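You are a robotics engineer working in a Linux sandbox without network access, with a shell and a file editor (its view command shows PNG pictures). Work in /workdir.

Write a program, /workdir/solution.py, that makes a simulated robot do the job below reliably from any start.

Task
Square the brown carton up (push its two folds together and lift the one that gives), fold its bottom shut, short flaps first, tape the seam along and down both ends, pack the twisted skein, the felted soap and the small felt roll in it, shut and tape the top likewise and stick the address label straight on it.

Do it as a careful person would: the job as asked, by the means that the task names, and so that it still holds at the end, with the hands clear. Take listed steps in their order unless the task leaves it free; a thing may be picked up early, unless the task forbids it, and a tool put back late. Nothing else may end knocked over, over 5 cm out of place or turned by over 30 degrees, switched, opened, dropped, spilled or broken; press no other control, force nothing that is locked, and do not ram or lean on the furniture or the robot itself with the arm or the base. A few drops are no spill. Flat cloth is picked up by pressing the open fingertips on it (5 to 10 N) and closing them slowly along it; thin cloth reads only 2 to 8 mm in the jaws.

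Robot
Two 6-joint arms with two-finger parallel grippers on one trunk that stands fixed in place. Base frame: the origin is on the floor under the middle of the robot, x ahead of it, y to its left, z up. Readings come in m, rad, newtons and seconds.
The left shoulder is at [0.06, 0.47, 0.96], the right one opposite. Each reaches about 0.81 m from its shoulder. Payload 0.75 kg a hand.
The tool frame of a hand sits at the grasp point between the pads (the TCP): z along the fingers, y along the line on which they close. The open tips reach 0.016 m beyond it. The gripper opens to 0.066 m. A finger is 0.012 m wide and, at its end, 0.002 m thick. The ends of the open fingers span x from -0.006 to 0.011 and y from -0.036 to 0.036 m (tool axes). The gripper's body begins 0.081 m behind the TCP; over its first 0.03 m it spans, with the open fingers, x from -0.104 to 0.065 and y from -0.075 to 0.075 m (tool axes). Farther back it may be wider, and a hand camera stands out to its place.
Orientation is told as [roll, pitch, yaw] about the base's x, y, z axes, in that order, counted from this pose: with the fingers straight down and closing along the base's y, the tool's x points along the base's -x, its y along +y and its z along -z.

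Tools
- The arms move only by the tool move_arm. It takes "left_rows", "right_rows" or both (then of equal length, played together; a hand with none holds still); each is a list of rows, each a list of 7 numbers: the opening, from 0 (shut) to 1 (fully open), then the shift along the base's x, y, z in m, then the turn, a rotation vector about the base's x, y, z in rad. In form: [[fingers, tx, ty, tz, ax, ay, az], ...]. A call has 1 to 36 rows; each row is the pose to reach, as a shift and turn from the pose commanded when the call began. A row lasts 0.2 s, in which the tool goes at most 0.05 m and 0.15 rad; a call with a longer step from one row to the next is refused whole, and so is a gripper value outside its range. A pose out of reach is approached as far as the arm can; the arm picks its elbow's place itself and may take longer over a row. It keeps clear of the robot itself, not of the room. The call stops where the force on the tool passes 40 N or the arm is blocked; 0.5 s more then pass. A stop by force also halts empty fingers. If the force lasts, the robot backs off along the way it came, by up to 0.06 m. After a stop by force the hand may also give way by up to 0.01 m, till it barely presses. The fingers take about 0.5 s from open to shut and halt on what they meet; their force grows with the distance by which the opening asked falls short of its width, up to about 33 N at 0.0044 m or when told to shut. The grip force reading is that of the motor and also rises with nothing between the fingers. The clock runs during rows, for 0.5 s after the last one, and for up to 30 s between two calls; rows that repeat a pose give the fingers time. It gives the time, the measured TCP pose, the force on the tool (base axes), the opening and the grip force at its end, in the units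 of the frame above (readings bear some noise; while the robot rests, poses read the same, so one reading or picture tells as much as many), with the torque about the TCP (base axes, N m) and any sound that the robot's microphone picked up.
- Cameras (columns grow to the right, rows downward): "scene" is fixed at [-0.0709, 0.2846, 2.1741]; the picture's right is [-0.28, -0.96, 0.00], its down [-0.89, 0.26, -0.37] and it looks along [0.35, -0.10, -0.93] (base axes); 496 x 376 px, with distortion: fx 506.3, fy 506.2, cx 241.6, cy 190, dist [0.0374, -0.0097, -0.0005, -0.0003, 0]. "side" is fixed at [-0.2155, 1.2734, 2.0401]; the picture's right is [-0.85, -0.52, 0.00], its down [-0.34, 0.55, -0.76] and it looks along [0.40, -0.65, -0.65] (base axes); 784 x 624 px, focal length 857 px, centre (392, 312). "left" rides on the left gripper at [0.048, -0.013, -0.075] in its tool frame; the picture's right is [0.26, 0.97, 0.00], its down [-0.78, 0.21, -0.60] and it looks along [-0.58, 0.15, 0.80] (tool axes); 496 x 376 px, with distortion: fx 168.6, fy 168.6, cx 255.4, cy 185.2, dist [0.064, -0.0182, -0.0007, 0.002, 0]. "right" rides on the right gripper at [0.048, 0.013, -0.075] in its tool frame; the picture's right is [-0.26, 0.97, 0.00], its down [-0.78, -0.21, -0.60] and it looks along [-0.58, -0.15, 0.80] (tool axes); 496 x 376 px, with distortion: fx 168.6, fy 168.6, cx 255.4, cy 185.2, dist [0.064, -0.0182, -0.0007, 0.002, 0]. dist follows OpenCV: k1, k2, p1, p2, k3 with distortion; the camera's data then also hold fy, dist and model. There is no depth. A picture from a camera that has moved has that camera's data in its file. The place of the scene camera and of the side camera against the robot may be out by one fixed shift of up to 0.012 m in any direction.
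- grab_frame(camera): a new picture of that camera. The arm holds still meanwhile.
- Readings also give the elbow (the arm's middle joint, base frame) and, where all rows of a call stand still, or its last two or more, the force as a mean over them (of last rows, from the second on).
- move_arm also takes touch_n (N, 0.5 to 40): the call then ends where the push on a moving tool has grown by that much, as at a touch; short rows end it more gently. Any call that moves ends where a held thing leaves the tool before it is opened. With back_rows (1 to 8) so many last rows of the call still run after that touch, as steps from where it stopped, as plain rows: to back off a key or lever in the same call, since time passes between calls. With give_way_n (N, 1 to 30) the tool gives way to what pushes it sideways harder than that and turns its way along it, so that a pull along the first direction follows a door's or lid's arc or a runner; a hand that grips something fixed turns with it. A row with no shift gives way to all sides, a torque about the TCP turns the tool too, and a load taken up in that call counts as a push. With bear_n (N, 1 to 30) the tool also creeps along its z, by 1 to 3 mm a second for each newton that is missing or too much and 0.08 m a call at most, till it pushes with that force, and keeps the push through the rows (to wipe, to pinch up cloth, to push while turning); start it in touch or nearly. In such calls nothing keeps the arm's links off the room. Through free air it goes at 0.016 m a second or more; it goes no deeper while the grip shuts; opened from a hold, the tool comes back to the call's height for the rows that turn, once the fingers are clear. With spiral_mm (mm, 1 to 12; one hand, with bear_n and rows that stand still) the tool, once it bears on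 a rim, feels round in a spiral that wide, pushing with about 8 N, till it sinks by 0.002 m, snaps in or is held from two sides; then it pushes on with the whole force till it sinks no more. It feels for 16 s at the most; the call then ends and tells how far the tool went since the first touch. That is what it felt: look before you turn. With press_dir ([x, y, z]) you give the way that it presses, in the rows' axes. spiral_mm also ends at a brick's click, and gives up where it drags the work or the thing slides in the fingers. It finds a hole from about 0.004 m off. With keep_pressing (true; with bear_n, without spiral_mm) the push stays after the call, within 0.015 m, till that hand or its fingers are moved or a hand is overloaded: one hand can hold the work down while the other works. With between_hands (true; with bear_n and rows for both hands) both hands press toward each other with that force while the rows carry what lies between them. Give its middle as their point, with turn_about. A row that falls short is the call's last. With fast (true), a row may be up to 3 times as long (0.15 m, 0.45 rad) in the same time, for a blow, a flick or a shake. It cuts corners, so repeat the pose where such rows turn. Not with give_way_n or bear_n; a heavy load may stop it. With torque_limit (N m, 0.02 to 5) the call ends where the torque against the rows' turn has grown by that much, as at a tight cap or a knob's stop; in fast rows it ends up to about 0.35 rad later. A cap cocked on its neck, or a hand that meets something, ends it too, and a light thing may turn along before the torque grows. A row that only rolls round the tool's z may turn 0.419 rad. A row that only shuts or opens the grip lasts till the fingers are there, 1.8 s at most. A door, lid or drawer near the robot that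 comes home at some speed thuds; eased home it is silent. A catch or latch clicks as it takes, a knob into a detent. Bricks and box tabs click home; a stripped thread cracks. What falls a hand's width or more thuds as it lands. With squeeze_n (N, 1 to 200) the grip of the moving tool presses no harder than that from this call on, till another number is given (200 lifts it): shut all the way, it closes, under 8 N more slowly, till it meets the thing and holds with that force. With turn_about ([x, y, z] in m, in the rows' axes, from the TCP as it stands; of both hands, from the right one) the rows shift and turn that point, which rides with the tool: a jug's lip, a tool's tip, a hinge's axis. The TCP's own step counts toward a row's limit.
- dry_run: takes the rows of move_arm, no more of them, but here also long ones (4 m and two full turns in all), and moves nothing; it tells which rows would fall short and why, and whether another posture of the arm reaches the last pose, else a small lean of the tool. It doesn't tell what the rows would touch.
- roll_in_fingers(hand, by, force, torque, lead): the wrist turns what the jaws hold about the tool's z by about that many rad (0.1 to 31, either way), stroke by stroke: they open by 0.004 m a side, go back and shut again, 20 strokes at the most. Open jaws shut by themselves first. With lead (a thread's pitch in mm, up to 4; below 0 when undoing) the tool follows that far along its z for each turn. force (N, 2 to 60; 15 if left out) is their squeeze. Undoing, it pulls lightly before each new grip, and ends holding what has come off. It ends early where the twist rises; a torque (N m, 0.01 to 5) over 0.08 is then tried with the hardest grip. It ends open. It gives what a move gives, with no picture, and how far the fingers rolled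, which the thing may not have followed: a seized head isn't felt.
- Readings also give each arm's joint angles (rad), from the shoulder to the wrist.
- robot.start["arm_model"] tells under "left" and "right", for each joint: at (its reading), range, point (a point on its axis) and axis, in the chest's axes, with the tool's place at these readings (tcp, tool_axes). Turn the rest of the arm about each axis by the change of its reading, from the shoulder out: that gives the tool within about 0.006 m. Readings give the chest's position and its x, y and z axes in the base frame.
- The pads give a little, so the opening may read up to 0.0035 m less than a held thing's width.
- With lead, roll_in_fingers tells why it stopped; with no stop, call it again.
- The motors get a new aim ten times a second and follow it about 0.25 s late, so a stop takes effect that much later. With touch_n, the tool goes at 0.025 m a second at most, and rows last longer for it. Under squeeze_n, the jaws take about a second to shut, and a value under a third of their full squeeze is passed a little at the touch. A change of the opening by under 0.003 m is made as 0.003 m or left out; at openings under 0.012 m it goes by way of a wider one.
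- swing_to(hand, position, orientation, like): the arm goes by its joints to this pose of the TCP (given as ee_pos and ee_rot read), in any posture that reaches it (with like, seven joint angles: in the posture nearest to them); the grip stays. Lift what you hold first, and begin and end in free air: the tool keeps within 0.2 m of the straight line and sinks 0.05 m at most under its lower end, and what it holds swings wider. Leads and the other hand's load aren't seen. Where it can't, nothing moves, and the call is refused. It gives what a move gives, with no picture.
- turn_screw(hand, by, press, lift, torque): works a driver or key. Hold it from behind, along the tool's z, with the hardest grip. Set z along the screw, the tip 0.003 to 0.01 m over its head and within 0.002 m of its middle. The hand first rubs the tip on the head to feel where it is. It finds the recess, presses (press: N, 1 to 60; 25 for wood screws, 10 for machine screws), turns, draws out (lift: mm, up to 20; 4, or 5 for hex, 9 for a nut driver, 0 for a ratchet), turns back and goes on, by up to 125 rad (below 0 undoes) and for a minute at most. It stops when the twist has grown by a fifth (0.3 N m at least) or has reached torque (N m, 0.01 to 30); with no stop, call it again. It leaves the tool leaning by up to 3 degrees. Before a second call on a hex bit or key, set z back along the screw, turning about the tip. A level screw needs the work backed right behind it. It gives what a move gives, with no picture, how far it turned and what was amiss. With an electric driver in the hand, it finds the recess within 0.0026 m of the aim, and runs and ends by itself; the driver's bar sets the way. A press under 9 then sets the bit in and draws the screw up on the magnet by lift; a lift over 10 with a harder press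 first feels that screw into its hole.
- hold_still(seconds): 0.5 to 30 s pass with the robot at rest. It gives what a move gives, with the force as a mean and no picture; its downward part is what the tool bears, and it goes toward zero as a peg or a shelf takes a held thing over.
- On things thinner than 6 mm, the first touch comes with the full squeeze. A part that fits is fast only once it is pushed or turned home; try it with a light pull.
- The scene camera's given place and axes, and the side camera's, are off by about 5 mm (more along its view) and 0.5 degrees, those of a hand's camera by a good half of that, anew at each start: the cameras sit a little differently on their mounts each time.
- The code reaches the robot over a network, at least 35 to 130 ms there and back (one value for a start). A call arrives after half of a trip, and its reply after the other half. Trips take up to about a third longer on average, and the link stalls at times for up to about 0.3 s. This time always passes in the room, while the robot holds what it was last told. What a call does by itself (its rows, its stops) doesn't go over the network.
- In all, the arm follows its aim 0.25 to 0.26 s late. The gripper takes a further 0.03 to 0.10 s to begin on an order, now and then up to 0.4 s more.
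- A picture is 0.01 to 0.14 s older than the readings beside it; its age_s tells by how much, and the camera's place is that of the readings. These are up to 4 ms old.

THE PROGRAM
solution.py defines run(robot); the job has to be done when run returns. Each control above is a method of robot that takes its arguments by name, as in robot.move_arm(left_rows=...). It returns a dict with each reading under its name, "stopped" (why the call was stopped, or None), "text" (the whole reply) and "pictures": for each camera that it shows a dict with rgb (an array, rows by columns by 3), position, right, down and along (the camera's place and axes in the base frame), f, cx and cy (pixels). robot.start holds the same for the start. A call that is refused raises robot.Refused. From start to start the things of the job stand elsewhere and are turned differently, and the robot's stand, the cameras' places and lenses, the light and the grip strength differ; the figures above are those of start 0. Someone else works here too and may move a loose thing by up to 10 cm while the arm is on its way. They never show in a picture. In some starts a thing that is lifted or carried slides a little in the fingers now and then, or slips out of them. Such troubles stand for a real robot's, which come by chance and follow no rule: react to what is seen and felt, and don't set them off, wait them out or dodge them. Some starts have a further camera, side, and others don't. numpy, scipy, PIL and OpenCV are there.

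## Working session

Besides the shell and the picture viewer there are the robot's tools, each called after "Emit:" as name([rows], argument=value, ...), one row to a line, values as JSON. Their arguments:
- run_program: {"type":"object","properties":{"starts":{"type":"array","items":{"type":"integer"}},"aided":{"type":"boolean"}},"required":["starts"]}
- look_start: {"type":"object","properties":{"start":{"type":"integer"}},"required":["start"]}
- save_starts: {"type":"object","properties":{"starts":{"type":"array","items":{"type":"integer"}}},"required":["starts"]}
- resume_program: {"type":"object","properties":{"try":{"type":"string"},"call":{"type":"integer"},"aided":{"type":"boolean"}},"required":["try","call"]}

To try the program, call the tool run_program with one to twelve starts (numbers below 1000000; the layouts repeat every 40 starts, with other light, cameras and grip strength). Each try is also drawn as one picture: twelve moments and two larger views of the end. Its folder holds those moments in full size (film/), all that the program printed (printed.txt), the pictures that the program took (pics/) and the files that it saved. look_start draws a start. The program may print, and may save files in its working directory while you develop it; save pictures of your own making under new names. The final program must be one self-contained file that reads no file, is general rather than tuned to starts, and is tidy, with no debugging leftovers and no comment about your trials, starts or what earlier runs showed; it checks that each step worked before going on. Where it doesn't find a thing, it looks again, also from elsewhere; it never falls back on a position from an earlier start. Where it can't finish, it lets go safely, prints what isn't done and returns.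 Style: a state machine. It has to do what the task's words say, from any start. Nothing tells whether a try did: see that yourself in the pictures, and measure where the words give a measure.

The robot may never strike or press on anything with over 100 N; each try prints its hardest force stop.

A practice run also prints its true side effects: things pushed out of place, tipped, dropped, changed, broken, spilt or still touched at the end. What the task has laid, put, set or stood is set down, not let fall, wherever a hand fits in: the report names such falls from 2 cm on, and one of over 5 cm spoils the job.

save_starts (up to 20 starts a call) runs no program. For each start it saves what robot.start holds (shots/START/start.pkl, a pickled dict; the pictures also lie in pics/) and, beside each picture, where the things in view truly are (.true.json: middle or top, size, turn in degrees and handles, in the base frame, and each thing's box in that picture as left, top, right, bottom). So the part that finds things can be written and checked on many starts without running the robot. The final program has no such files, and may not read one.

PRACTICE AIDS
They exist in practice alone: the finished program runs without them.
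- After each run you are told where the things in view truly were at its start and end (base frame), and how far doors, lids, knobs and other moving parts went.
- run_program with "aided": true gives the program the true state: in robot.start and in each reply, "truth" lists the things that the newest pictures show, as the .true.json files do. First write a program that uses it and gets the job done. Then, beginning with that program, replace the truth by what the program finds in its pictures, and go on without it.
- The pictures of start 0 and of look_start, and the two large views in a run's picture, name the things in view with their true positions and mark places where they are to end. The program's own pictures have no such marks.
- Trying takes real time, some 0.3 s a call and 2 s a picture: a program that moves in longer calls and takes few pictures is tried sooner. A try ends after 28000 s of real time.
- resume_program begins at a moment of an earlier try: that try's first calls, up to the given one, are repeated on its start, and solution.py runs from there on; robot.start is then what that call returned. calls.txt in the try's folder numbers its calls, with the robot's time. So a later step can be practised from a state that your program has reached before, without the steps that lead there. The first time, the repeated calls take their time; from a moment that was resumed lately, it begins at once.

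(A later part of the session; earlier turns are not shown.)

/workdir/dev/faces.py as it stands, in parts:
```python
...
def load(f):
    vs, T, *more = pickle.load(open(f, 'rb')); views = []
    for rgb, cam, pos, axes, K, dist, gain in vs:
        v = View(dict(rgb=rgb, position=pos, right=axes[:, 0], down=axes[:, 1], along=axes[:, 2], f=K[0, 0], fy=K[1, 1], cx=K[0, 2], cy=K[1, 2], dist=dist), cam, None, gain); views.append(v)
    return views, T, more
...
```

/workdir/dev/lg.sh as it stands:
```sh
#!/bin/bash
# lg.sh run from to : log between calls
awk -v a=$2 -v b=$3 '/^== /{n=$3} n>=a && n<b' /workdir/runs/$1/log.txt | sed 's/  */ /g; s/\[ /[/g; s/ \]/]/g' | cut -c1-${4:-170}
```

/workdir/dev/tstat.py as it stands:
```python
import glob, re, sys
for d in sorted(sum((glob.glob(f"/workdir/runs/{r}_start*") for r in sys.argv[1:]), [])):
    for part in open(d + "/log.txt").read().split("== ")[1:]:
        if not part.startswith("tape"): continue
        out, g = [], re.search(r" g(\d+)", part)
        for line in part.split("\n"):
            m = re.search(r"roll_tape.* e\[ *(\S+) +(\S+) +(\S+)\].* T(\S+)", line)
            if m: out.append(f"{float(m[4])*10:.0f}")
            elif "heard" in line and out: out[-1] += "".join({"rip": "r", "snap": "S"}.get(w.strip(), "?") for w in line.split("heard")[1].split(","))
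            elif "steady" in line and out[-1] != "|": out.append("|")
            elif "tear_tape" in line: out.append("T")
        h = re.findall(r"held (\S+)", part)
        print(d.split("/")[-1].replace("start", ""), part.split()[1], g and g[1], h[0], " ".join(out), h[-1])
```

```bash
cd /workdir && cat dev/src/b_eyes.py | sed -n 1,420p
```

```text
# ---------------------------------------------------------------- pictures

CARD = vec(170, 136, 99)
# Lowest and highest hue, saturation and brightness, once the carton has been made to look like CARD.
COLOURS = {"purple": ((240, 0.22, 30), (325, 1, 300)), "pink": ((335, 0.3, 120), (376, 1, 400)),
           "green": ((80, 0.28, 45), (140, 1, 300)), "teal": ((152, 0.34, 55), (200, 1, 300)),
           "white": ((0, 0, 150), (360, 0.17, 600)), "card": ((18, 0.25, 25), (46, 0.85, 260))}
# Parts of things: colour, height, middle, half sizes, corner radius, and half the width of a paper band round it.
PARTS = {"skein": [("purple", 0.018, (0, 0), (0.075, 0.018), 0.016, 0.018)],
         "roll": [("green", 0.019, (0, 0), (0.065, 0.019), 0.004, 0.018)],
         "soap": [("pink", 0.016, (0, 0), (0.041, 0.027), 0.018, 0.012)],
         "gun": [("teal", 0.054, (0.04, 0.0085), (0.037, 0.037), 0.037, 0), ("teal", 0.029, (-0.093, -0.018), (0.06, 0.012), 0.004, 0)],
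         "label": [("white", 0.075, (0, 0), (0.057, 0.038), 0, 0)]}


class View:
    """One picture, with the place of its camera."""

    def __init__(self, picture, camera, arm=None, gain=1.0):
        self.rgb, self.camera, self.arm, self.gain = np.ascontiguousarray(picture["rgb"]), camera, arm, gain
        self.given = np.array(picture["position"], float), np.column_stack([picture[k] for k in ("right", "down", "along")])
        self.K = np.array([[picture["f"], 0, picture["cx"]], [0, picture.get("fy", picture["f"]), picture["cy"]], [0, 0, 1]])
        self.dist = np.array(picture.get("dist", np.zeros(5)), float)
        if arm:
            self.raw, self.model = arm.raw, arm.fk(arm.raw[2])[:2]
        smooth = cv2.GaussianBlur(self.rgb.astype(np.float32), (0, 0), 0.8)
        self.log = np.log(smooth + 10)
        bright, dull = smooth.max(axis=2), smooth.min(axis=2)
        grey = ((bright < 115) & (bright - dull < 0.18 * bright + 5)).astype(np.uint8)
        self.robot = cv2.dilate(cv2.morphologyEx(grey, cv2.MORPH_OPEN, np.ones((4, 4))), np.ones((5, 5)))
        self.position, self.axes = self.given
        self.responses = {}

    def place(self, mount):
        """Correct the camera's place for its mount (turn, shift) and for the offsets of the arm that bears it."""
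        position, axes = self.given
        position, axes = position + axes @ mount[3:], axes @ turn(mount[:3])
        if self.arm:
            (p, _, q), (p0, R0) = self.raw, self.model
            p1, R1 = self.arm.pose(q + self.arm.offset)
            position, axes = p + p1 - p0 + R1 @ R0.T @ (position - p), R1 @ R0.T @ axes
        self.position, self.axes = position, axes
        return self

    def project(self, points):
        local = (points - self.position) @ self.axes
        depth = np.maximum(local[..., 2], 1e-6)
        x, y = local[..., 0] / depth, local[..., 1] / depth
        k1, k2, p1, p2, k3 = self.dist
        r2 = np.minimum(x * x + y * y, 4.0)
        scale = 1 + r2 * (k1 + r2 * (k2 + r2 * k3))
        u = (x * scale + 2 * p1 * x * y + p2 * (r2 + 2 * x * x)) * self.K[0, 0] + self.K[0, 2]
        v = (y * scale + 2 * p2 * x * y + p1 * (r2 + 2 * y * y)) * self.K[1, 1] + self.K[1, 2]
        return np.where((r2 < 4.0)[..., None], np.stack([u, v], axis=-1), -1e3)

    def bearings(self, pixels):
        """Directions in the camera's own axes."""
        flat = cv2.undistortPoints(np.asarray(pixels, float).reshape(-1, 1, 2), self.K, self.dist)[:, 0]
        return units(np.column_stack([flat, np.ones(len(flat))]))

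    def on_plane(self, pixels, z):
        rays = self.bearings(pixels) @ self.axes.T
        return self.position + rays * ((z - self.position[2]) / np.minimum(rays[:, 2:], -1e-3))

    @staticmethod
    def at(image, pixels, outside=0):
        column, row = np.rint(pixels[..., 0]).astype(int), np.rint(pixels[..., 1]).astype(int)
        inside = (column > 1) & (row > 1) & (column < image.shape[1] - 2) & (row < image.shape[0] - 2)
        values = image[row * inside, column * inside]
        values[~inside] = outside
        return values

    def clear(self, pixels):
        return self.at(self.robot, pixels, 1) == 0

    def mask(self, colour):
        """Which pixels have this colour; dark print counts as part of white paper."""
        hsv = cv2.cvtColor((cv2.GaussianBlur(self.rgb, (0, 0), 0.6) * self.gain).astype(np.float32), cv2.COLOR_RGB2HSV)
        low, high = COLOURS[colour]
        hsv[..., 0] = (hsv[..., 0] - low[0]) % 360 + low[0]
        mask = ((hsv >= low) & (hsv <= high)).all(axis=2).astype(np.uint8)
        if colour == "white":
            cv2.drawContours(mask, cv2.findContours(mask, cv2.RETR_EXTERNAL, cv2.CHAIN_APPROX_SIMPLE)[0], -1, 1, -1)
        return mask

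    def shows(self, colour, points):
        """1 where points have this colour, -1 where they have another, 0 where they can't be seen."""
        pixels = self.project(points)
        return np.where(self.at(self.mask(colour), pixels) > 0, 1.0, -1.0 * self.clear(pixels))

    def sees(self, points, panels):
        """Which points no panel (corner and two sides) hides."""
        seen = np.ones(len(points), bool)
        away = np.linalg.norm(points - self.position, axis=1)
        for corner, a, b in panels:
            inverse = np.linalg.inv(np.column_stack([a, b, np.cross(a, b)]))
            eye, ray = inverse @ (self.position - corner), (points - self.position) @ inverse.T
            k = -eye[2] / np.where(np.abs(ray[:, 2]) < 1e-9, 1e-9, ray[:, 2])
            hit = eye[:2] + k[:, None] * ray[:, :2]
            seen &= ~((k > 0) & ((1 - k) * away > 0.008) & (np.abs(hit - 0.5) < 0.51).all(axis=1))
        return seen

    def across(self, points, tangents):
        """Pixels of points on edges, and the directions across these edges."""
        pixels = self.project(points)
        along = units(self.project(points + 0.001 * tangents) - pixels)
        return pixels, along[..., ::-1] * [1, -1]

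    def edges(self, shape, window):
        """For the shape's points that show an edge within the window: their numbers and the planes that hold the edges."""
        points, tangents, panels = shape
        pixels, normals = self.across(points, tangents)
        which = np.flatnonzero(self.clear(pixels) & self.sees(points, panels))
        if not len(which):
            return which, np.zeros((0, 3)), 0
        pixels, normals = pixels[which], normals[which]
        width = np.clip(window * self.K[0, 0] / np.linalg.norm(points[which] - self.position, axis=1), 1.2, 9.0)[:, None]
        steps = np.arange(-16, 16.1, 0.5)
        line = (pixels[:, None] + steps[:, None] * normals[:, None]).astype(np.float32)
        profile = cv2.remap(self.log, line[..., 0], line[..., 1], cv2.INTER_LINEAR, borderMode=cv2.BORDER_REPLICATE)
        slope = np.linalg.norm(np.gradient(profile, axis=1), axis=2) * self.clear(line)
        weight = np.minimum(slope, 0.12) * np.exp(-0.5 * (steps / width) ** 2)
        found = weight.max(axis=1) > 0.018
        off = (weight ** 4 @ steps) / ((weight ** 4).sum(axis=1) + 1e-20)
        spot, along = pixels + off[:, None] * normals, normals[:, ::-1] * [1, -1]
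        return which[found], units(np.cross(self.bearings(spot), self.bearings(spot + along)))[found], len(which)

    def gaps(self, points, planes):
        """How far points lie off the planes of their edges, in units of the expected error."""
        local = (points - self.position) @ self.axes
        return (local * planes).sum(axis=1) / (0.0008 + 0.3 * np.linalg.norm(local, axis=1) / self.K[0, 0])

    def response(self, spread):
        """For six directions, how much of an edge lies within so many pixels, over what is usual around."""
        if spread in self.responses:
            return self.responses[spread]
        gx, gy = (cv2.Sobel(self.log, -1, *order, scale=0.125) for order in ((1, 0), (0, 1)))
        slopes = [np.linalg.norm(gx * cos(a) + gy * sin(a), axis=2) for a in range(0, 180, 30)]
        size = 2 * int(spread) + 1
        maps = []
        for k, slope in enumerate(slopes):
            edge = np.clip((slope - slopes[k - 3] - 0.008) / 0.05, 0, 1) * (self.robot == 0)
            edge = cv2.GaussianBlur(cv2.dilate(edge.astype(np.float32), np.ones((size, size))), (0, 0), 0.5 + 0.5 * spread)
            maps.append((edge - cv2.blur(edge, (8 * size + 9,) * 2)) * (self.robot == 0))
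        return self.responses.setdefault(spread, np.stack(maps, axis=-1))

    def match(self, response, points, tangents):
        """The response at points on edges."""
        pixels, normals = self.across(points, tangents)
        bins = np.rint(np.arctan2(normals[..., 1], normals[..., 0]) / math.radians(30)).astype(int) % 6
        return np.take_along_axis(self.at(response, pixels), bins[..., None], axis=-1)[..., 0]


def soften(residuals, scale):
    """Residuals whose squares grow only slowly beyond the scale, so that strays count little."""
    return scale * np.sign(residuals) * np.sqrt(np.log1p((residuals / scale) ** 2))


def outline(lines, panels=()):
    """A shape: points along lines (start, end, number of points), their directions, and the panels that may hide them."""
    points = [a + np.outer((np.arange(n) + 0.5) / n, b - a) for a, b, n in lines]
    return np.vstack(points), np.vstack([np.tile(unit(b - a), (n, 1)) for a, b, n in lines]), list(panels)


def moved(shape, t, R):
    points, tangents, panels = shape
    return points @ R.T + t, tangents @ R.T, [(R @ c + t, R @ a, R @ b) for c, a, b in panels]


def placed(shape, x, y, yaw):
    return moved(shape, vec(x, y, TABLE), rot(Z, yaw))


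def search(shape, views, guess, span, turn_span, step):
    """The places (x, y, yaw) on the table around a guess where a shape meets most edges, the best first."""
    offsets = np.arange(-span, span + 1e-6, step)
    shifts = np.array([(dx, dy, 0) for dx in offsets for dy in offsets])
    yaws = guess[2] + np.arange(-turn_span, turn_span + 1e-6, 400 * step)
    scores = np.zeros((len(yaws), len(shifts)))
    for view in views:
        response = view.response(min(4, int(0.6 * step * view.K[0, 0] / norm(view.position - level(guess)))))
        for k, yaw in enumerate(yaws):
            points, tangents, panels = placed(shape, *guess[:2], yaw)
            seen = np.flatnonzero(view.sees(points, panels))[::2]
            scores[k] += view.match(response, points[seen] + shifts[:, None], tangents[seen]).sum(axis=1)
    peaks = []
    for flat in np.argsort(-scores, axis=None)[:300]:
        k, i = divmod(flat, len(shifts))
        peak = vec(guess[0] + shifts[i, 0], guess[1] + shifts[i, 1], yaws[k])
        if all(norm((peak - other) * vec(1, 1, 0.002)) > 2.5 * step for other in peaks):
            peaks.append(peak)
    return peaks[:3]


def refine(shape_of, start, spread, views, windows=(0.007, 0.004, 0.003, 0.002), play=0.0):
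    """Fit the numbers of a shape to the edges in the views, whose cameras may be out of place by some play.

    Also gives the share of its visible points that lie on an edge.
    """
    y, share = np.zeros(len(start) + 3 * len(views) * bool(play)), 0.0

    def split(y):
        shifts = play * y[len(start):].reshape(-1, 3) if play else np.zeros((len(views), 3))
        return start + y[:len(start)] * spread, shifts

    def gaps(y):
        numbers, shifts = split(y)
        points = shape_of(numbers)[0]
        return np.concatenate([view.gaps(points[which] + shift, planes) for view, shift, (which, planes, _) in zip(views, shifts, found)])

    for window in windows:
        shape = shape_of(split(y)[0])
        found = [view.edges(moved(shape, shift, np.eye(3)), window) for view, shift in zip(views, split(y)[1])]
        y = least_squares(lambda y: np.r_[soften(gaps(y), 1.5), 2 * y], y, max_nfev=5).x
        share = (np.abs(gaps(y)) < 1.5).sum() / (sum(f[2] for f in found) + 20)
    return split(y)[0], share


def stencil(part, yaw, cell, size):
    """Weights on a grid: 1 on the turned part, -1 in a margin round it."""
    _, _, middle, half, radius, band = part
    steps = cell * np.arange(-size, size + 1)
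    local = np.abs(np.stack(np.meshgrid(steps, steps, indexing="ij"), axis=-1) @ rot(Z, yaw)[:2, :2] - middle)
    out = local - half + radius
    gap = np.linalg.norm(np.maximum(out, 0), axis=2) + np.minimum(out.max(axis=2), 0) - radius
    weight = np.interp(gap, [-0.004, 0.004, 0.009, 0.013], [1, -1, -1, 0])
    return (weight * (local[..., 0] >= band)).astype(np.float32)


def spot(name, views, guess, span, base=TABLE):
    """The place (x, y, yaw) of a thing within a span of a guess, by its colours; and how well it shows."""
    parts = PARTS[name]
    radius = max(norm(np.abs(part[2]) + part[3]) for part in parts) + 0.013
    place, yaws = vec(*guess[:2], 0), np.arange(-90, 90, 7.5)
    for cell, span in ((0.005, span), (0.002, 0.016)):
        size, reach = round(radius / cell), round(span / cell)
        steps = cell * np.arange(-size - reach, size + reach + 1)
        grid = np.stack(np.meshgrid(place[0] + steps, place[1] + steps, [base], indexing="ij"), axis=-1)[:, :, 0]
        scores, whole = 0.0, 0.0
        for part in parts:
            shown = np.array([view.shows(part[0], grid + part[1] * Z) for view in views])
            seen = np.abs(shown).sum(axis=0)
            evidence = ((shown.sum(axis=0) + seen) / (2 * seen + 1e-6) - 0.3 * (seen > 0)).astype(np.float32)
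            stencils = [stencil(part, place[2] + yaw, cell, size) for yaw in yaws]
            scores = scores + np.array([cv2.matchTemplate(evidence, s, cv2.TM_CCORR) for s in stencils])
            whole += (stencils[0] * ((stencils[0] > 0) - 0.3)).sum()
        weight = np.maximum(0.0, scores - scores.max() + (1e-6 if cell > 0.002 else 0.04) * whole)
        shifts = steps[size:-size]
        place += [np.sum(weight * axis) / weight.sum() for axis in (shifts[:, None], shifts, yaws[:, None, None])]
        yaws = np.arange(-15, 15.1, 1.5)
    return place, scores.max() / whole


def label_offset(view, place):
    """How far the label on its dispenser lies off this place as one near view has it, and how well it shows."""
    _, height, _, half, *_ = PARTS["label"][0]
    corners = [vec(a * half[0], b * half[1], height) for a, b in ((1, 1), (1, -1), (-1, -1), (-1, 1))]
    shape = outline([(corners[k - 1], corners[k], 20) for k in range(4)])
    view.robot[:] = 0
    view.log[:] = cv2.GaussianBlur(0.4 * view.mask("white"), (0, 0), 1.2)[..., None]
    off, share = refine(lambda x: moved(shape, level(place) + x[:3], rot(Z, place[2] + x[3])), np.zeros(4), (0.03, 0.03, 0.03, 8),
                        [view], (0.008, 0.005, 0.003, 0.002, 0.002))
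    return off[:3], share


def flat_carton():
    """The flat carton about the middle of its lower long wall; x runs from its left fold to its right fold."""
    lines = [(vec(-0.105, -0.05, 0.004), vec(-0.105, 0.05, 0.004), 8), (vec(0.245, -0.05, 0.008), vec(0.245, 0.05, 0.008), 8)]
    for k in (1, -1):
        for (x0, y0), (x1, y1), z, n in (((-0.1, 0.1215), (0.03, 0.1215), 0.002, 10), ((0.04, 0.1215), (0.24, 0.1215), 0.011, 16),
                                         ((-0.1015, 0.055), (-0.1015, 0.115), 0.004, 6), ((0.035, 0.055), (0.035, 0.115), 0.01, 6),
                                         ((0.2415, 0.055), (0.2415, 0.115), 0.008, 6)):
            lines.append((vec(x0, k * y0, z), vec(x1, k * y1, z), n))
    return outline(lines)


def find_flat(views, guess, span, turn_span):
    """The place of the flat carton, and how well it shows."""
    flat = flat_carton()
    best = sorted(views, key=lambda v: -v.clear(v.project(placed(flat, *guess)[0])).sum())[:5]
    return max((refine(lambda x: placed(flat, *x), peak, (0.02, 0.02, 5), views)
                for peak in search(flat, best, guess, span, turn_span, 0.012)), key=lambda fit: fit[1])


FAR, LEFT, NEAR, RIGHT = range(4)
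FLAPS = LEFT, RIGHT, FAR, NEAR


class Carton:
    """The squared carton. Its numbers: x, y, heading of the far end, shear, and the angles of the upper flaps."""

    # How it is turned from standing, how high the middle of its walls lies and how far it reaches below that.
    POSES = {"lying": (rot(X, 90), 0.074, 0.1205), "bottom up": (np.eye(3), 0.1215, 0.1205),
             "on end": (rot(Y, -90), 0.109, 0.052), "upright": (np.eye(3), 0.052, 0.052)}

    def __init__(self, pose, x, y, yaw, shear=0.0):
        self.pose, self.numbers = pose, vec(x, y, yaw, shear, 0, 0, 0, 0)
        self.attitude, self.lift, self.foot = self.POSES[pose]

    def at(self, place):
        """The same carton in another place."""
        twin = Carton(self.pose, *place)
        twin.numbers[3:] = self.numbers[3:]
        return twin

    @property
    def middle(self):
        return level(self.numbers, TABLE + self.lift)

    @property
    def top(self):
        return self.middle + 0.053 * Z

    @property
    def yaw(self):
        return self.numbers[2]

    @property
    def flaps(self):
        return self.numbers[4:]

    @staticmethod
    def creases(shear):
        """For each flap: the middle of its crease, half the crease's run, and the direction into the carton."""
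        end, across = (LONG / 2 + 0.002) * X, (SHORT / 2 + 0.002) * heading(90 + shear)
        return [(k * middle + (HIGH / 2 - lower) * Z, k * run, k * inward) for k in (1, -1)
                for middle, run, inward, lower in ((end, across, -heading(shear), 0.004), (across, end, -Y, 0.0))]

    def crease(self, flap):
        """The middle of a crease, its direction, the direction into the carton and that of the flap when it stands."""
        axes, (middle, run, inward) = rot(Z, self.yaw) @ self.attitude, self.creases(self.numbers[3])[flap]
        return self.middle + axes @ middle, axes @ unit(run), axes @ inward, axes @ Z

    def on_flap(self, flap, angle, radius, off=0.0):
        """A point so far from the crease and so far off the outer face."""
        middle, _, inward, up = self.crease(flap)
        return middle + (radius * sin(angle) - off * cos(angle)) * inward + (radius * cos(angle) + off * sin(angle)) * up

    def pinched(self, flap, angle, along, tilt, roll, radius=0.05):
        """The pose of a hand with a flap between its fingers; they lean by tilt in its plane."""
        _, run, inward, up = self.crease(flap)
        axes = np.column_stack([run, np.cross(up, run), up]) @ lean(0, tilt, roll)
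        return self.on_flap(flap, angle, radius) + along * run, rot(np.cross(up, inward), angle) @ axes

    def shape(self, numbers, flaps=FLAPS, walls=True):
        """The edges of these flaps and of the walls."""
        lines, panels, creases = [], [], self.creases(numbers[3])
        for flap, (middle, run, inward) in enumerate(creases):
            angle, n = numbers[4 + flap], round(norm(run) / 0.008)
            out, half, foot = FLAP * (sin(angle) * inward + cos(angle) * Z), run - BOARD * unit(run), level(middle, -self.foot)
            panels += [(middle - half, 2 * half, out), (foot - run, 2 * run, middle - foot)]
            if flap in flaps:
                lines += [(middle + out - half, middle + out + half, n)]
                lines += [(middle + k * half + 0.15 * out, middle + k * half + out, 5) for k in (1, -1)]
            if walls:
                corner = foot + run * (-1) ** flap - 0.0012 * (inward + creases[(flap + 1) % 4][2])
                lines += [(foot - run - 0.0017 * inward, foot + run - 0.0017 * inward, n), (middle - half, middle + half, n // 2 + 2),
                          (corner, level(corner, HIGH / 2), round((self.foot + HIGH / 2) / 0.013))]
        lift = self.lift * (cos(numbers[3]) if self.pose == "lying" else 1.0)
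        return placed(moved(outline(lines, panels), lift * Z, self.attitude), *numbers[:3])

    def looks(self, numbers):
        """What gives its shape near these numbers: shut, it shows no flaps, for tape may hide the seam."""
        return functools.partial(self.shape, flaps=FLAPS if min(numbers[5], numbers[7]) < 75 else ())

    def blocks(self):
        return [(c + (a + b) / 2, np.column_stack([unit(a), unit(b), unit(np.cross(a, b))]), vec(norm(a), norm(b), BOARD) / 2)
                for c, a, b in self.shape(self.numbers)[2]]

    def flap_angle(self, numbers, flap, views):
        """The angle at which a flap meets most of the edges that the rest of the carton does not account for."""
        points, tangents, panels = self.shape(numbers, set(FLAPS) - {flap})
        angles = np.arange(-90, 91, 4.0) if flap % 2 else np.arange(-28, 121, 4.0)
        shapes = [self.shape(np.where(np.arange(8) == 4 + flap, angle, numbers), [flap], False) for angle in angles]
        scores = np.zeros(len(angles))
        for view in views:
            away = norm(view.position - self.crease(flap)[0])
            spread, weight = int(np.clip(0.0035 * view.K[0, 0] / away, 1, 4)), np.interp(away, [0.12, 0.22, 1], [0.15, 1, 2])
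            dashes = view.project(points[:, None] + tangents[:, None] * vec([-0.012], [0.012]))[view.sees(points, panels)]
            fresh = cv2.polylines(1 - view.robot, np.rint(dashes[dashes.min(axis=(1, 2)) > -900]).astype(np.int32), False, 0, 2 * spread + 2)
            foreign = (1 - view.robot) * (1 - view.mask("card"))
            for k, (edge, along, hiding) in enumerate(shapes):
                gain = (view.match(view.response(spread), edge, along) - 0.25) * view.at(fresh, view.project(edge)) * view.sees(edge, hiding)
                face = (edge + edge.mean(axis=0)) / 2
                loss = view.at(foreign, view.project(face))[view.sees(face, hiding)].sum()
                scores[k] += weight * (gain[:-10].sum() + gain[-10:].sum() / 2 - 0.25 * loss)
        if flap % 2 and numbers[8 - flap] > 75:
            scores[-1] = max(0.0, scores[-1])
        return angles[np.argmax(scores - np.minimum(0.04 * np.abs(angles - numbers[4 + flap]), 1.5))]

    def fit(self, views, span, flaps=()):
        """Its numbers within a span of its place, with the angles of these flaps sought anew; and how well they show."""
        fits, body = [], moved(self.looks(self.numbers)(np.r_[0, 0, 0, self.numbers[3:]]), -TABLE * Z, np.eye(3))
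        for peak in search(body, views, self.numbers[:3], span, 8 + 220 * span, 0.006 if span < 0.05 else 0.012) if span else [self.numbers[:3]]:
            numbers = refine(self.looks(self.numbers), np.r_[peak, self.numbers[3:]], (0.02, 0.02, 8, 15) + (1,) * 4, views, (0.012, 0.008))[0]
            if flaps and (Carton(self.pose, *numbers[:3]).tape_shown(views)[:7] > 0.3).sum() >= 4:
                numbers[4:] = 90
            else:
                for flap in flaps:
                    numbers[4 + flap] = self.flap_angle(numbers, flap, views)
            fits.append(refine(self.looks(numbers), numbers, (0.02, 0.02, 8, 10) + (8,) * 4, views, (0.008, 0.005, 0.003, 0.002), 0.0025))
        return max(fits, key=lambda fit: fit[1])

    def tape_shown(self, views):
        """Along the seam, then on the end walls: how much more orange the middle is than the card beside it."""
        end, axes = LONG / 2 + 0.004, rot(Z, self.yaw)
        spots = [(vec(x, 0, 0), Z) for x in np.linspace(-0.09, 0.09, 7)] + [(vec(k * end, 0, -z), k * X) for k in (1, -1) for z in (0.016, 0.03)]

        def contrast(view, point, normal):
            pixels = view.project(self.top + (point + np.outer((-0.008, 0, 0.008, -0.055, -0.045, 0.045, 0.055), Y)) @ axes.T)
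            clear, orange = view.clear(pixels), view.at(view.log, pixels) @ vec(1, 0, -1)
            if unit(view.position - self.top - axes @ point) @ axes @ normal < (0.15 if view.arm else 0.35) or not (clear[1] and clear[3:].any()):
                return -math.inf
            return np.median(orange[:3]) - np.median(orange[3:][clear[3:]])

        return np.array([max(contrast(view, *place) for view in views) for place in spots])
```

```bash
cd /workdir && cat dev/ov.py; python3 dev/tstat.py 143; dev/lg.sh 143_start91 54 74 200
```

```text
"""ov.py dumps: overlay of fitted carton on the views"""
exec(open('/workdir/dev/faces.py').read().split('if __name__')[0])
def overlay(views, c, numbers, raw=False):
    ims = []
    for v in views:
        pts, tg, panels = c.shape(numbers); px = v.project(pts); seen = v.sees(pts, panels)
        lo, hi = np.clip(px.min(0) - 15, 0, None), np.minimum(px.max(0) + 15, v.rgb.shape[1::-1]); mid = (lo + hi) / 2; size = max(hi - lo); k = 440 / size
        M = np.array([[k, 0, 220 - k * mid[0]], [0, k, 220 - k * mid[1]]]); im = cv2.warpAffine(v.rgb, M, (440, 440), flags=cv2.INTER_CUBIC)
        if not raw:
            for p in px[seen]: cv2.circle(im, tuple(int(round(x)) for x in M @ (*p, 1)), 1, (0, 255, 255), -1)
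        ims.append(im[::-1, ::-1] if v.camera != "scene" else im)
    return np.hstack(ims)
if __name__ == "__main__":
    rows = []
    for f in sys.argv[1:]:
        a, b = f.split('/'); f = f"/workdir/runs/{a.replace('_', '_start')}/fit{b}.pkl"
        views, T, more = load(f); c = Carton(more[0], 0, 0, 0); rows.append(overlay(views, c, more[-1]))
    Image.fromarray(np.vstack(rows)).save('/workdir/tmp/a.png')
143_79 170 28 44/0 1 9r 7r 1 8r 2r 5r | 5rr 4rrr 5rr 4 7 9r 10 7r 8r TS 46/3
143_79 435 28 44/-0 2 8r 7r 2 8r 2r 6r | 5rr 4rrr 6rr 4 7 9 10r 7r 7rSr TS 46/4
143_84 175 32 30/-0 1 8r 7r 0 8r 4 5rr | 5rr 3rrr 5r 6 6 8r 10 8r 8r TS 33/4
143_84 452 33 35/0 1 9r 6r 2 9r 4r 6r | 6rr 5rrr 5rr 5 7 8r 10 7r 8rSr TS 38/4
143_89 150 29 34/0 1 8r 6r 1r 6r 6r |r 6rr 5rrr 5rr 5 6 8 9r 7r 7r TS 36/6
143_89 417 29 44/1 1 7r 6r 2r 5r 6r | 5rr 5rrr 6rr 6 7 8r 10 8 7rSr TS 50/4
143_90 184 33 40/0 2 8 10r 7r 2 9r 4r 6rr | 5rr 4rrr 5rr 6 7 9r 10 8r 8r TS 43/4
143_90 456 32 41/0 2 7r 6r 0 8r 5r 5r | 6rr 5rrr 6rr 5 7 9r 11 8r 8r TSrS 45/4
143_91 271 26 29/-1 1 7r 6r 2r 5 6rr | 4rr 4rrr 5rr 5 6 7 8r 7 8r TS 27/8
143_91 538 26 41/-0 2 7rSr 6Srr 1 7r 3r 6r | 5rr 6rr 5rr 5 7 8r 10 7 7rSr TS 49/6
143_92 169 32 44/0 2 9r 6r 1 4r 5r | 5rr 5rr 5rr 4 6 8r 9 7r 7r TS 46/2
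143_92 440 32 41/0 1 9r 7r 2 4r 5r | 4rr 4rrr 6rr 4 6 8r 12 7r 8rSr TS 43/2
== stand_up 54
 choose left [-0.015, 55.0, 180.0, -55.0] [1.3 0.1 2.3 -0.9 0.8 2.1] 0.75
 [55 101s travel:539] l [0.248 0.215 0.829] e[0 1 -3] r0 F[1 -1 2] w0.066
 fit 58 lying 0.414 0.122 -85 sh-4 q0.84 -0,1,1@1/-0 -1,0,1@-0/0 -1,1,0@3/-0 -0,0,0@-1/0 0s
 FIT 58 lyi 0.414 0.122 -85 sh-4 q0.84 -0,1,1@1/-0 -1,0,1@-0/0 -1,1,0@3/-0 -0,0,0@-1/0
 [59 103s pinch:1560] l [0.318 0.22 0.816] e[-2 0 0] r1 F[-3 4 2] w0.066
 [60 105s jaws:409] l [0.319 0.22 0.816] e[-1 0 0] r1 F[-3 4 2] w0.0026
 [61 110s set_down:1590] l [0.342 0.126 0.985] e[0 0 -1] r1 F[-7 6 -2] w0.0023
 [62 111s set_down:1591] l [0.352 0.118 0.964] e[2 0 16] r1 F[1 2 20] w0.0026
 [63 113s jaws:409] l [0.353 0.117 0.96] e[2 -1 11] r3 F[-3 4 13] w0.0653
 [64 114s let_go:1573] l [0.375 0.134 0.993] e[0 0 -1] r0 F[-9 5 -2] w0.066
 [65 118s travel:539] l [0.365 0.199 1.103] e[0 0 0] r0 F[6 -3 3] w0.066 r [0.364 -0.139 1.101] e[-1 0 -2] r0 F[-5 -4 -4] w0.0657
 fit 68 bottom up 0.420 0.023 -57 sh-3 q0.51 ? -28,-19,-0@47/1 -1,4,-0@6/1 -27,-24,-0@-12/0 1s
 fit 68 lying 0.414 0.126 -88 sh-2 q0.37 -12,6,3@85/3 2,13,-22@-26/1 ? ? 1s
 fit 68 bottom up 0.439 0.060 -38 sh-10 q0.67 -9,14,-0@-3/-1 -18,30,-0@12/1 -8,18,-0@13/1 1,1,-0@-0/0 3s
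 fit 68 lying 0.426 0.152 -94 sh-0 q0.42 -11,37,3@9/3 ? ? ? 3s
 fit 68 bottom up 0.439 0.059 -38 sh-11 q0.68 -8,14,-0@-5/-1 -16,28,-0@11/1 -7,16,-0@13/1 1,1,-0@-0/0 3s
 fit 68 lying 0.526 0.075 -58 sh-1 q0.48 11,-21,-1@22/-0 ? ? ? 3s
 FIT 68 bot 0.439 0.059 -38 sh-11 q0.68 -8,14,-0@-5/-1 -16,28,-0@11/1 -7,16,-0@13/1 1,1,-0@-0/0
 [69 134s travel:539] l [0.287 0.154 1.103] e[1 0 1] r0 F[3 -5 4] w0.066 r [0.286 -0.093 1.103] e[-1 1 0] r0 F[3 7 4] w0.0657
 fit 72 bottom up 0.418 0.024 -58 sh-0 q0.50 ? -31,-16,-0@86/1 -1,7,-0@12/1 -28,-24,-0@90/0 1s
 fit 72 lying 0.415 0.121 -87 sh-3 q0.37 -9,1,3@90/3 3,6,-22@29/1 ? ? 1s
 fit 72 bottom up 0.439 0.061 -37 sh-12 q0.71 -8,17,-0@-18/-1 -17,30,-0@12/1 -8,18,-0@18/1 1,3,-0@-2/0 3s
 fit 72 lying 0.445 0.142 -89 sh-4 q0.39 16,23,3@4/3 ? ? ? 3s
 fit 72 bottom up 0.469 0.020 -36 sh-1 q0.72 23,-23,-0@15/-1 2,-0,-0@1/1 20,-25,-0@-2/1 ? 3s
 fit 72 lying 0.462 0.037 -59 sh0 q0.45 ? 35,0,-26@-75/0 5,-3,-1@-11/-1 ? 3s
 FIT 72 bot 0.469 0.020 -36 sh-1 q0.72 23,-23,-0@15/-1 2,-0,-0@1/1 20,-25,-0@-2/1 ?
== fold_short 72
 [73 151s travel:539] l [0.407 0.094 1.011] e[0 -2 -1] r0 F[-7 8 -4] w0.03 r [0.488 -0.077 0.976] e[-1 -2 3] r1 F[-9 -7 -1] w0.0297
 fit 76 bottom up 0.466 0.021 -37 sh-4 q0.64 19,-23,-0@14/-1 2,-3,-0@1/1 18,-24,-0@1/1 ? 0s
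 fit 76 bottom up 0.456 0.042 -50 sh-7 q0.64 -6,-20,-0@12/-1 6,4,-0@-0/1 25,15,-0@-0/1 13,-10,-0@14/0 1s
 fit 76 bottom up 0.436 0.063 -37 sh-7 q0.67 -11,18,-0@14/-1 -24,36,-0@10/1 -11,20,-0@3/1 2,-0,-0@4/0 1s
 FIT 76 bot 0.436 0.063 -37 sh-7 q0.67 -11,18,-0@14/-1 -24,36,-0@10/1 -11,20,-0@3/1 2,-0,-0@4/0
 [77 159s fold_short:1679] l [0.447 0.065 0.902] e[-2 1 -5] r1 F[0 0 4] w0.03 r [0.469 -0.028 0.889] e[4 -3 -4] r1 F[-5 -4 1] w0.0297
 REACH fold_short:1679 right short 0.084 to [0.469 -0.032 0.907] q [0.67 0.98 0.58 0.47 1.52 -0.24]
 [78 161s leave_flap:1691] r [0.5 -0.113 0.966] e[3 0 -7] r1 F[2 1 -4] w0.0297
 REACH leave_flap:1691 right short 0.059 to [0.501 -0.119 0.987] q [0.51 0.84 0.58 0.48 1.72 -0.31]
 fit 81 bottom up 0.470 0.023 -39 sh3 q0.51 ? 22,-28,-0@-2/1 ? ? 0s
 fit 81 bottom up 0.449 0.050 -35 sh3 q0.59 33,-20,-0@-0/2 -5,2,-0@5/1 14,-42,-0@101/1 ? 1s
 fit 81 bottom up 0.411 0.108 -42 sh-1 q0.65 -13,27,-0@56/2 ? -15,27,-0@101/1 3,2,-0@6/0 2s
 FIT 81 bot 0.411 0.108 -42 sh-1 q0.65 -13,27,-0@56/2 ? -15,27,-0@101/1 3,2,-0@6/0
 fit 84 bottom up 0.469 0.023 -39 sh3 q0.43 ? 20,-28,-0@-2/1 27,36,-4@98/0 ? 1s
 fit 84 bottom up 0.440 0.053 -43 sh1 q0.58 16,-28,-0@64/2 -3,-2,-0@-1/1 14,-29,-0@97/1 ? 1s
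 fit 84 bottom up 0.412 0.108 -42 sh-1 q0.68 -12,27,-0@45/2 ? -14,26,-0@97/1 3,2,-0@10/0 2s
 FIT 84 bot 0.412 0.108 -42 sh-1 q0.68 -12,27,-0@45/2 ? -14,26,-0@97/1 3,2,-0@10/0
 fit 87 bottom up 0.469 0.021 -37 sh1 q0.40 ? 20,-29,-0@-3/1 24,31,-4@97/0 ? 0s
 fit 87 bottom up 0.441 0.053 -43 sh2 q0.56 16,-29,-0@63/2 -3,-2,-0@-1/1 15,-29,-0@99/1 ? 1s
 fit 87 bottom up 0.411 0.108 -42 sh-1 q0.66 -13,27,-0@57/2 ? -15,26,-0@103/1 2,2,-0@3/0 3s
 FIT 87 bot 0.411 0.108 -42 sh-1 q0.66 -13,27,-0@57/2 ? -15,26,-0@103/1 2,2,-0@3/0
 tips [55. -8. -13.] [215. -104. 52.]
```

```bash
cd /workdir && python3 dev/ov.py 143_91/068 143_84/076 && python3 - <<'E'
import pickle
for f in ("runs/143_start91/fit068.pkl","runs/143_start84/fit076.pkl","runs/143_start90/fit078.pkl"):
    v,T,*more=pickle.load(open(f,'rb'))
    print(f, more[1][:4].round(3), more[-1][:4].round(3))
    for k,t in T.items():
        if 'wall' in k or k=='brown carton': print('  ',k,t.get('centre'),t.get('yaw'),t.get('now'),t.get('tilt'))
E
grep -h "FIT.*bot" runs/14[03]_*/log.txt | awk '{print}' | head -0; for d in runs/14[03]_* runs/138_*; do echo $d $(grep -A14 "== stand_up" $d/log.txt | grep -m1 choose | cut -c14-60) $(grep -m1 "FIT.*bot" $d/log.txt | cut -c1-50); done
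```

```text
runs/143_start91/fit068.pkl [ 4.10e-01  3.00e-02 -5.50e+01 -3.14e+00] [  0.439   0.059 -37.65  -11.31 ]
   brown carton [0.384, 0.011, 0.861] -36.0 None 90
   brown carton left wall [0.362, 0.108, 0.861] None 63.5 None
   brown carton back wall [0.51, 0.078, 0.861] None 116.5 None
   brown carton right wall [0.533, -0.02, 0.861] None 63.5 None
runs/143_start84/fit076.pkl [ 3.600e-01  5.000e-02 -5.500e+01 -3.506e+00] [  0.379   0.063 -46.679  -8.869]
   brown carton [0.318, 0.021, 0.861] -46.0 None 90
   brown carton left wall [0.311, 0.125, 0.861] None 67.1 None
   brown carton back wall [0.451, 0.075, 0.861] None 112.9 None
   brown carton right wall [0.459, -0.029, 0.861] None 67.1 None
runs/143_start90/fit078.pkl [ 3.600e-01  3.000e-02 -5.500e+01 -2.881e+00] [ 3.7900e-01  4.5000e-02 -4.6044e+01 -9.5850e+00]
   brown carton [0.321, 0.001, 0.861] -45.0 None 90
   brown carton left wall [0.311, 0.107, 0.861] None 69.5 None
   brown carton right wall [0.461, -0.045, 0.861] None 69.5 None
   brown carton back wall [0.451, 0.061, 0.861] None 110.5 None
runs/140_start79
runs/140_start80 [-0.015, 55.0, 180.0, -55.0] [ 1.4 0.2 2.2 - FIT 101 bot 0.420 0.044 -48 sh-12 q0.89 -6,3,-0@
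runs/140_start84 [-0.015, 55.0, 180.0, -55.0] [ 1.3 0. 2.5 - FIT 76 bot 0.381 0.047 -50 sh-18 q0.77 -10,-9,-0
runs/140_start85 [-0.04, 45.0, 180.0, -55.0] [ 1.6 0.3 2. -0 FIT 80 bot 0.391 0.046 -43 sh-16 q0.88 6,3,-0@-0
runs/140_start86 [-0.015, 55.0, 180.0, -55.0] [ 1.3 0.2 2.3 - FIT 79 bot 0.439 0.045 -39 sh-21 q0.81 -4,5,-0@-
runs/140_start87 [-0.04, 45.0, 180.0, -55.0] [ 1.6 0.4 1.9 -0 FIT 68 bot 0.380 0.029 -49 sh-16 q0.88 -5,3,-0@0
runs/140_start88 [-0.015, 55.0, 180.0, -55.0] [ 1.2 0.2 2.2 - FIT 88 bot 0.427 0.048 -48 sh-13 q0.87 -3,-3,-0@
runs/140_start93 [-0.015, 55.0, 180.0, -55.0] [ 1.4 0.4 1.9 - FIT 81 bot 0.430 0.055 -37 sh-22 q0.89 -2,3,-0@-
runs/143_start79 [-0.04, 45.0, 180.0, -55.0] [ 1.6 0.3 2. -0 FIT 91 bot 0.391 0.036 -47 sh-20 q0.87 -0,-2,-0@
runs/143_start84 [-0.015, 55.0, 180.0, -55.0] [ 1.3 0.1 2.5 - FIT 76 bot 0.379 0.063 -47 sh-9 q0.72 -7,14,-0@-
runs/143_start89 [-0.04, 45.0, 180.0, -55.0] [ 1.5 0.3 2.2 -0 FIT 68 bot 0.388 0.033 -49 sh-18 q0.91 -2,-5,-0@
runs/143_start90 [-0.04, 45.0, 180.0, -55.0] [ 1.6 0.3 2. -0 FIT 78 bot 0.379 0.045 -46 sh-10 q0.73 -8,13,-0@
runs/143_start91 [-0.015, 55.0, 180.0, -55.0] [ 1.3 0.1 2.3 - FIT 68 bot 0.439 0.059 -38 sh-11 q0.68 -8,14,-0@
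runs/143_start92 [-0.015, 55.0, 180.0, -55.0] [ 1.4 0.2 2.3 - FIT 90 bot 0.389 0.030 -48 sh-17 q0.77 3,1,-0@-1
runs/138_start56 [-0.04, 45.0, 180.0, -55.0] [ 1.6 0.3 2.1 -0 FIT 106 bot 0.382 0.031 -48 sh-16 q0.87 3,-4,-0@
runs/138_start79
runs/138_start81 [-0.015, 55.0, 180.0, -55.0] [ 1.2 0.2 2.3 - FIT 84 bot 0.390 0.030 -46 sh-22 q0.90 3,4,-0@2/
runs/138_start82 [-0.04, 45.0, 180.0, -55.0] [ 1.6 0.2 2.2 -0 FIT 68 bot 0.386 0.028 -48 sh-17 q0.86 5,-1,-0@7
runs/138_start83 [-0.04, 45.0, 180.0, -55.0] [ 1.5 0.1 2.4 -1 FIT 68 bot 0.375 0.027 -52 sh-15 q0.81 -8,-3,-0@
runs/138_start93
```

View /workdir/tmp/a.png

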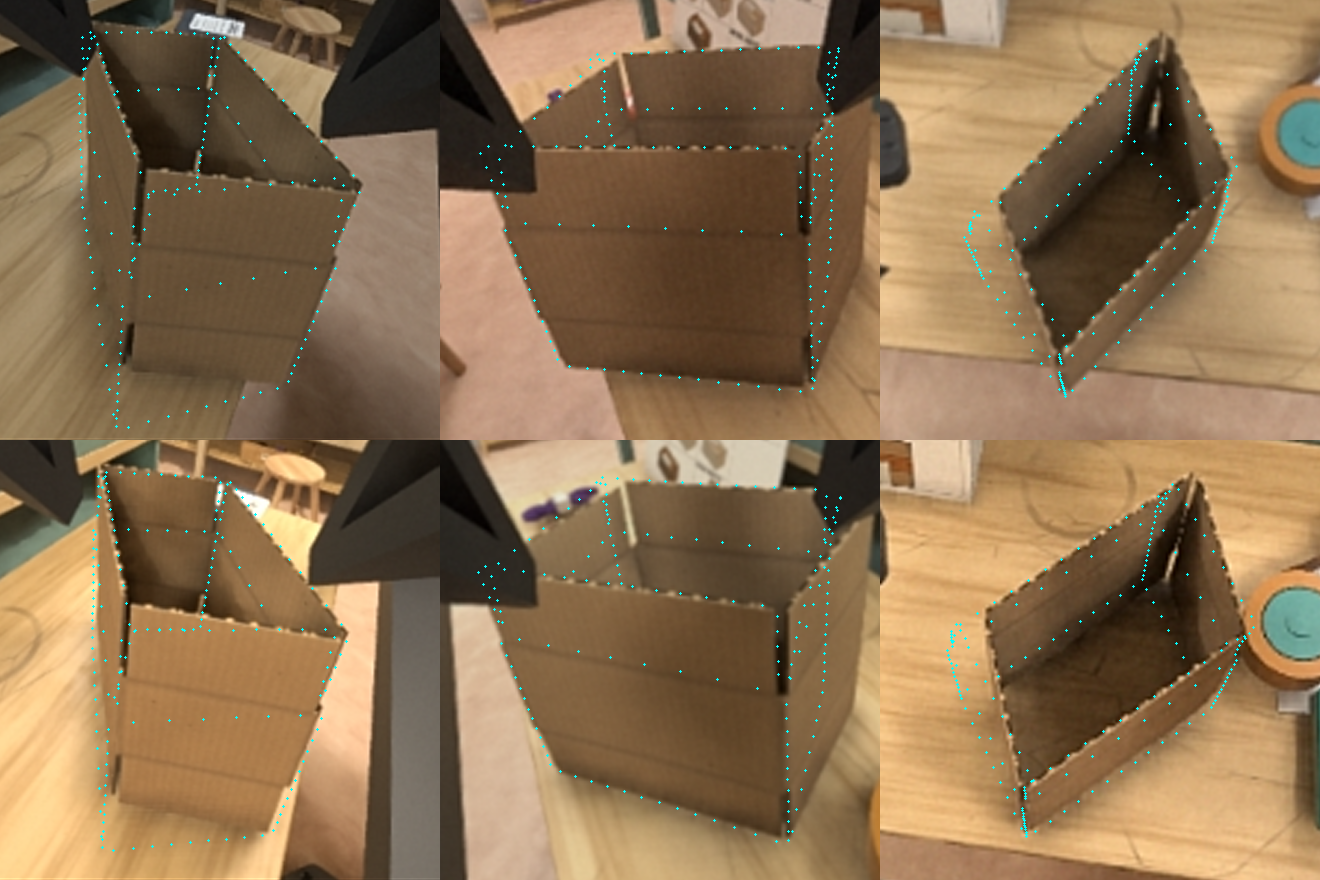

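```bash
cd /workdir && sed -n 420,560p dev/src/b_eyes.py; cat dev/faces.py | head -30
```

```text
def find_carton(cartons, views, flaps, widest):
    """Of the poses that the carton may be in, the one that shows best: its numbers, how well they show, and that pose."""
    fits = []
    for span in (0.0, 0.03, widest):
        fits = [max(fits + [(*carton.fit(views, span, flaps), carton) for carton in cartons], key=lambda fit: fit[1])]
        if fits[0][1] > 0.8:
            break
    return fits[0]


HANDLE, ROLLER, HUB = vec(-0.05, -0.018, 0), vec(0.1415, -0.0505, 0), vec(0.04, 0.0085, 0)


def gun_seat(tilt, twist=0.0, roll=0.0, *slid):
    """The tape gun's origin and axes in the frame of the tool that holds it."""
    axes = rot(Z, twist) @ lean(0, tilt, 180).T @ rot(X, roll)
    return -axes @ (HANDLE + (slid or NONE)), axes


def find_held_gun(view, p, R):
    """The tape gun's seat in the tool at p, R, and how well it shows."""
    def rim(radius, z, angles=range(0, 360, 8)):
        return [(HUB + z * Z + radius * heading(a - 4), HUB + z * Z + radius * heading(a + 4), 1) for a in angles]

    def seated(numbers):
        return moved(moved(shape, *gun_seat(*numbers)), p, R)

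    shape = outline(rim(0.0364, 0.0235) + rim(0.053, 0.0235) + rim(0.053, -0.0238, range(140, 200, 6))
                    + [(vec(-0.144, y, 0.0136), vec(-0.022, y, 0.0136), 20) for y in (-0.0288, -0.0088)]
                    + [(vec(x, -0.025, 0.0136), vec(x, -0.013, 0.0136), 6) for x in (-0.1496, -0.0185)])
    view.robot[:] = 0
    guesses = [(tilt, twist, 0, slid, 0, 0) for tilt in range(10, 61, 3) for twist in range(-15, 16, 3) for slid in (-0.006, 0.002, 0.01)]
    points, tangents, _ = map(np.array, zip(*map(seated, guesses)))
    best = None, -1.0
    for k in np.argsort(-view.match(view.response(3), points, tangents).sum(axis=1))[:40]:
        fit = refine(seated, guesses[k], (8, 5, 2, 0.01, 0.003, 0.005), [view], (0.008, 0.005, 0.003, 0.002, 0.0015))
        best = max(best, fit, key=lambda fit: fit[1])
        if best[1] > 0.785:
            break
    return gun_seat(*best[0]), best[1]


def matches(views):
    """Pairs of bearings to the same features: numbers of the two views and the bearing in each."""
    sift, matcher, features, rows = cv2.SIFT_create(nfeatures=1200, contrastThreshold=0.02), cv2.BFMatcher(), [], []
    for view in views:
        grey = cv2.resize(cv2.cvtColor(view.rgb, cv2.COLOR_RGB2GRAY), None, fx=2, fy=2, interpolation=cv2.INTER_CUBIC)
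        spots, codes = sift.detectAndCompute(grey, cv2.resize(1 - view.robot, None, fx=2, fy=2))
        features.append((view.bearings(np.array([s.pt for s in spots]) / 2 - 0.25), codes) if len(spots) > 10 else None)
    for i, j in itertools.combinations(range(len(views)), 2):
        if features[i] is None or features[j] is None:
            continue
        pairs = [a for a, b in matcher.knnMatch(features[i][1], features[j][1], k=2) if a.distance < 0.7 * b.distance]
        a, b = features[i][0][[m.queryIdx for m in pairs]], features[j][0][[m.trainIdx for m in pairs]]
        good = np.abs(np.cross(a @ views[i].axes.T, b @ views[j].axes.T) @ unit(views[j].position - views[i].position)) < 0.12
        if good.sum() >= 8:
            rows += [(i, j, *x, *y) for x, y in zip(a[good], b[good])][::1 + good.sum() // 50]
    return np.array(rows)


class Eyes:
    """Takes pictures and works out where the cameras and the hands truly are."""

    def __init__(self, hands):
        self.hands = hands
        self.mounts = {camera: np.zeros(6) for camera in ("left", "right", "scene")}
        self.gains = dict.fromkeys(self.mounts, 1.0)

    def look(self, arm=None):
        camera = arm.name if arm else "scene"
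        picture = self.hands.robot.grab_frame(camera=camera)["pictures"][camera]
        return View(picture, camera, arm, self.gains[camera]).place(self.mounts[camera])

    def look_all(self):
        return [self.look(self.hands.L), self.look(self.hands.R), self.look()]

    def calibrate(self, views):
        """Fit joint offsets, camera mounts and the flat carton's place to features and edges; gives that place."""
        arms, pairs, flat = (self.hands.L, self.hands.R), matches(views), flat_carton()
        first, second = pairs[:, 0].astype(int), pairs[:, 1].astype(int)
        per_arm = [0.02] * 3 + [0.07] * 3 + [0.004] * 3 + [0.005] * 3 + [0.003] * 3
        spread = np.array(per_arm * 2 + [0.01] * 3 + [0.012] * 3 + [0.05, 0.05, 10])
        base = np.zeros(len(spread))

        def apply(y):
            x = base + y * spread
            for arm, part in zip(arms, (x[:15], x[15:30])):
                arm.offset, arm.shift, self.mounts[arm.name] = part[:6], part[6:9], part[9:]
            self.mounts["scene"] = x[30:36]
            for view in views:
                view.place(self.mounts[view.camera])
            return x[36:]

        def residuals(y, scale, found=None):
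            points = placed(flat, *apply(y))[0]
            places, axes = np.array([v.position for v in views]), np.array([v.axes for v in views])
            a, b = np.einsum("nij,nj->ni", axes[first], pairs[:, 2:5]), np.einsum("nij,nj->ni", axes[second], pairs[:, 5:])
            na, nb = np.cross(places[second] - places[first], a), np.cross(places[second] - places[first], b)
            parts = [soften((na * b).sum(axis=1) / np.sqrt((na ** 2 + nb ** 2).sum(axis=1)) / 0.003, scale), 2 * y]
            if found:
                gaps = [v.gaps(points[which], planes) for v, (which, planes, _) in zip(views, found)]
                return np.concatenate(parts + [soften(np.concatenate(gaps), scale)])
            drift = [np.mean([v.position - v.given[0] for v in views if v.arm is arm], axis=0) / 0.002 for arm in arms]
            return np.concatenate(parts + drift)

        y = np.zeros(len(spread))
        for scale in (10, 3, 1.5):
            y = least_squares(residuals, y, args=(scale,), max_nfev=8).x
        apply(y)
        base[36:], share = find_flat(views, (0.44, 0.12, -90), 0.24, 48)
        for window in (0.01, 0.006, 0.003, 0.002):
            shape = placed(flat, *apply(y))
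            found = [view.edges(shape, window * (1.5 if view.arm is None else 1)) for view in views]
            y = least_squares(residuals, y, args=(1.5, found), max_nfev=5).x
        place = apply(y)
        for arm in arms:
            arm.correct()
            arm.adopt()
        self.balance(views, place)
        return place, share

    def balance(self, views, place):
        """Even out each camera's brightness and colour cast on the flat carton."""
        face = outline([(vec(-0.1, y, 0.008), vec(0.24, y, 0.008), 16) for y in (-0.09, -0.03, 0.03, 0.09)])
        points, seen = placed(face, *place)[0], {camera: [np.zeros((0, 3))] for camera in self.gains}
        for view in views:
            pixels = view.project(points)
            seen[view.camera].append(view.at(view.rgb, pixels)[view.clear(pixels)])
        for camera, colours in seen.items():
            if sum(map(len, colours)) > 10:
                self.gains[camera] = CARD / np.median(np.vstack(colours), axis=0)
        for view in views:
            view.gain = self.gains[view.camera]


def table_front(views):
    """The x of the table's front edge."""
    xs = np.arange(0.16, 0.45, 0.003)
    points = np.array([[(x, y, TABLE) for y in np.arange(-0.4, 0.5, 0.015)] for x in xs])
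    return xs[np.argmax(sum(view.match(view.response(1), points, Y).sum(axis=1) for view in views))]
"""usage: faces.py dump.pkl ... : rectified far wall, top, near wall per view"""
exec(open('/workdir/dev/off.py').read())
def load(f):
    vs, T, *more = pickle.load(open(f, 'rb')); views = []
    for rgb, cam, pos, axes, K, dist, gain in vs:
        v = View(dict(rgb=rgb, position=pos, right=axes[:, 0], down=axes[:, 1], along=axes[:, 2], f=K[0, 0], fy=K[1, 1], cx=K[0, 2], cy=K[1, 2], dist=dist), cam, None, gain); views.append(v)
    return views, T, more
def unfolded(c, v):
    s = np.arange(-0.21, 0.21, 0.001); y = np.arange(-0.08, 0.08, 0.001)
    P = np.stack(np.broadcast_arrays(np.clip(s, -0.109, 0.109)[None], -y[:, None], -np.maximum(np.abs(s) - 0.109, 0)[None]), -1) @ rot(Z, c.yaw).T + c.top
    px = v.project(P).astype(np.float32); im = cv2.remap(v.rgb, px[..., 0], px[..., 1], cv2.INTER_LINEAR)
    loc = (v.position - c.top) @ rot(Z, c.yaw)
    if loc[0] < 0.115: im[:, s > 0.109] = 0
    if loc[0] > -0.115: im[:, s < -0.109] = 0
    for t in (-0.159, -0.139, 0.139, 0.159): im[:6, np.abs(s - t) < 0.0006] = 255
    return im
if __name__ == "__main__":
    rows = []
    for f in sys.argv[1:]:
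        views, T, more = load(f); c = Carton(more[0], 0, 0, 0); c.numbers = more[-1]
        rows.append(np.hstack([unfolded(c, v) for v in views]))
    Image.fromarray(np.vstack(rows)).save('/workdir/tmp/a.png')
```

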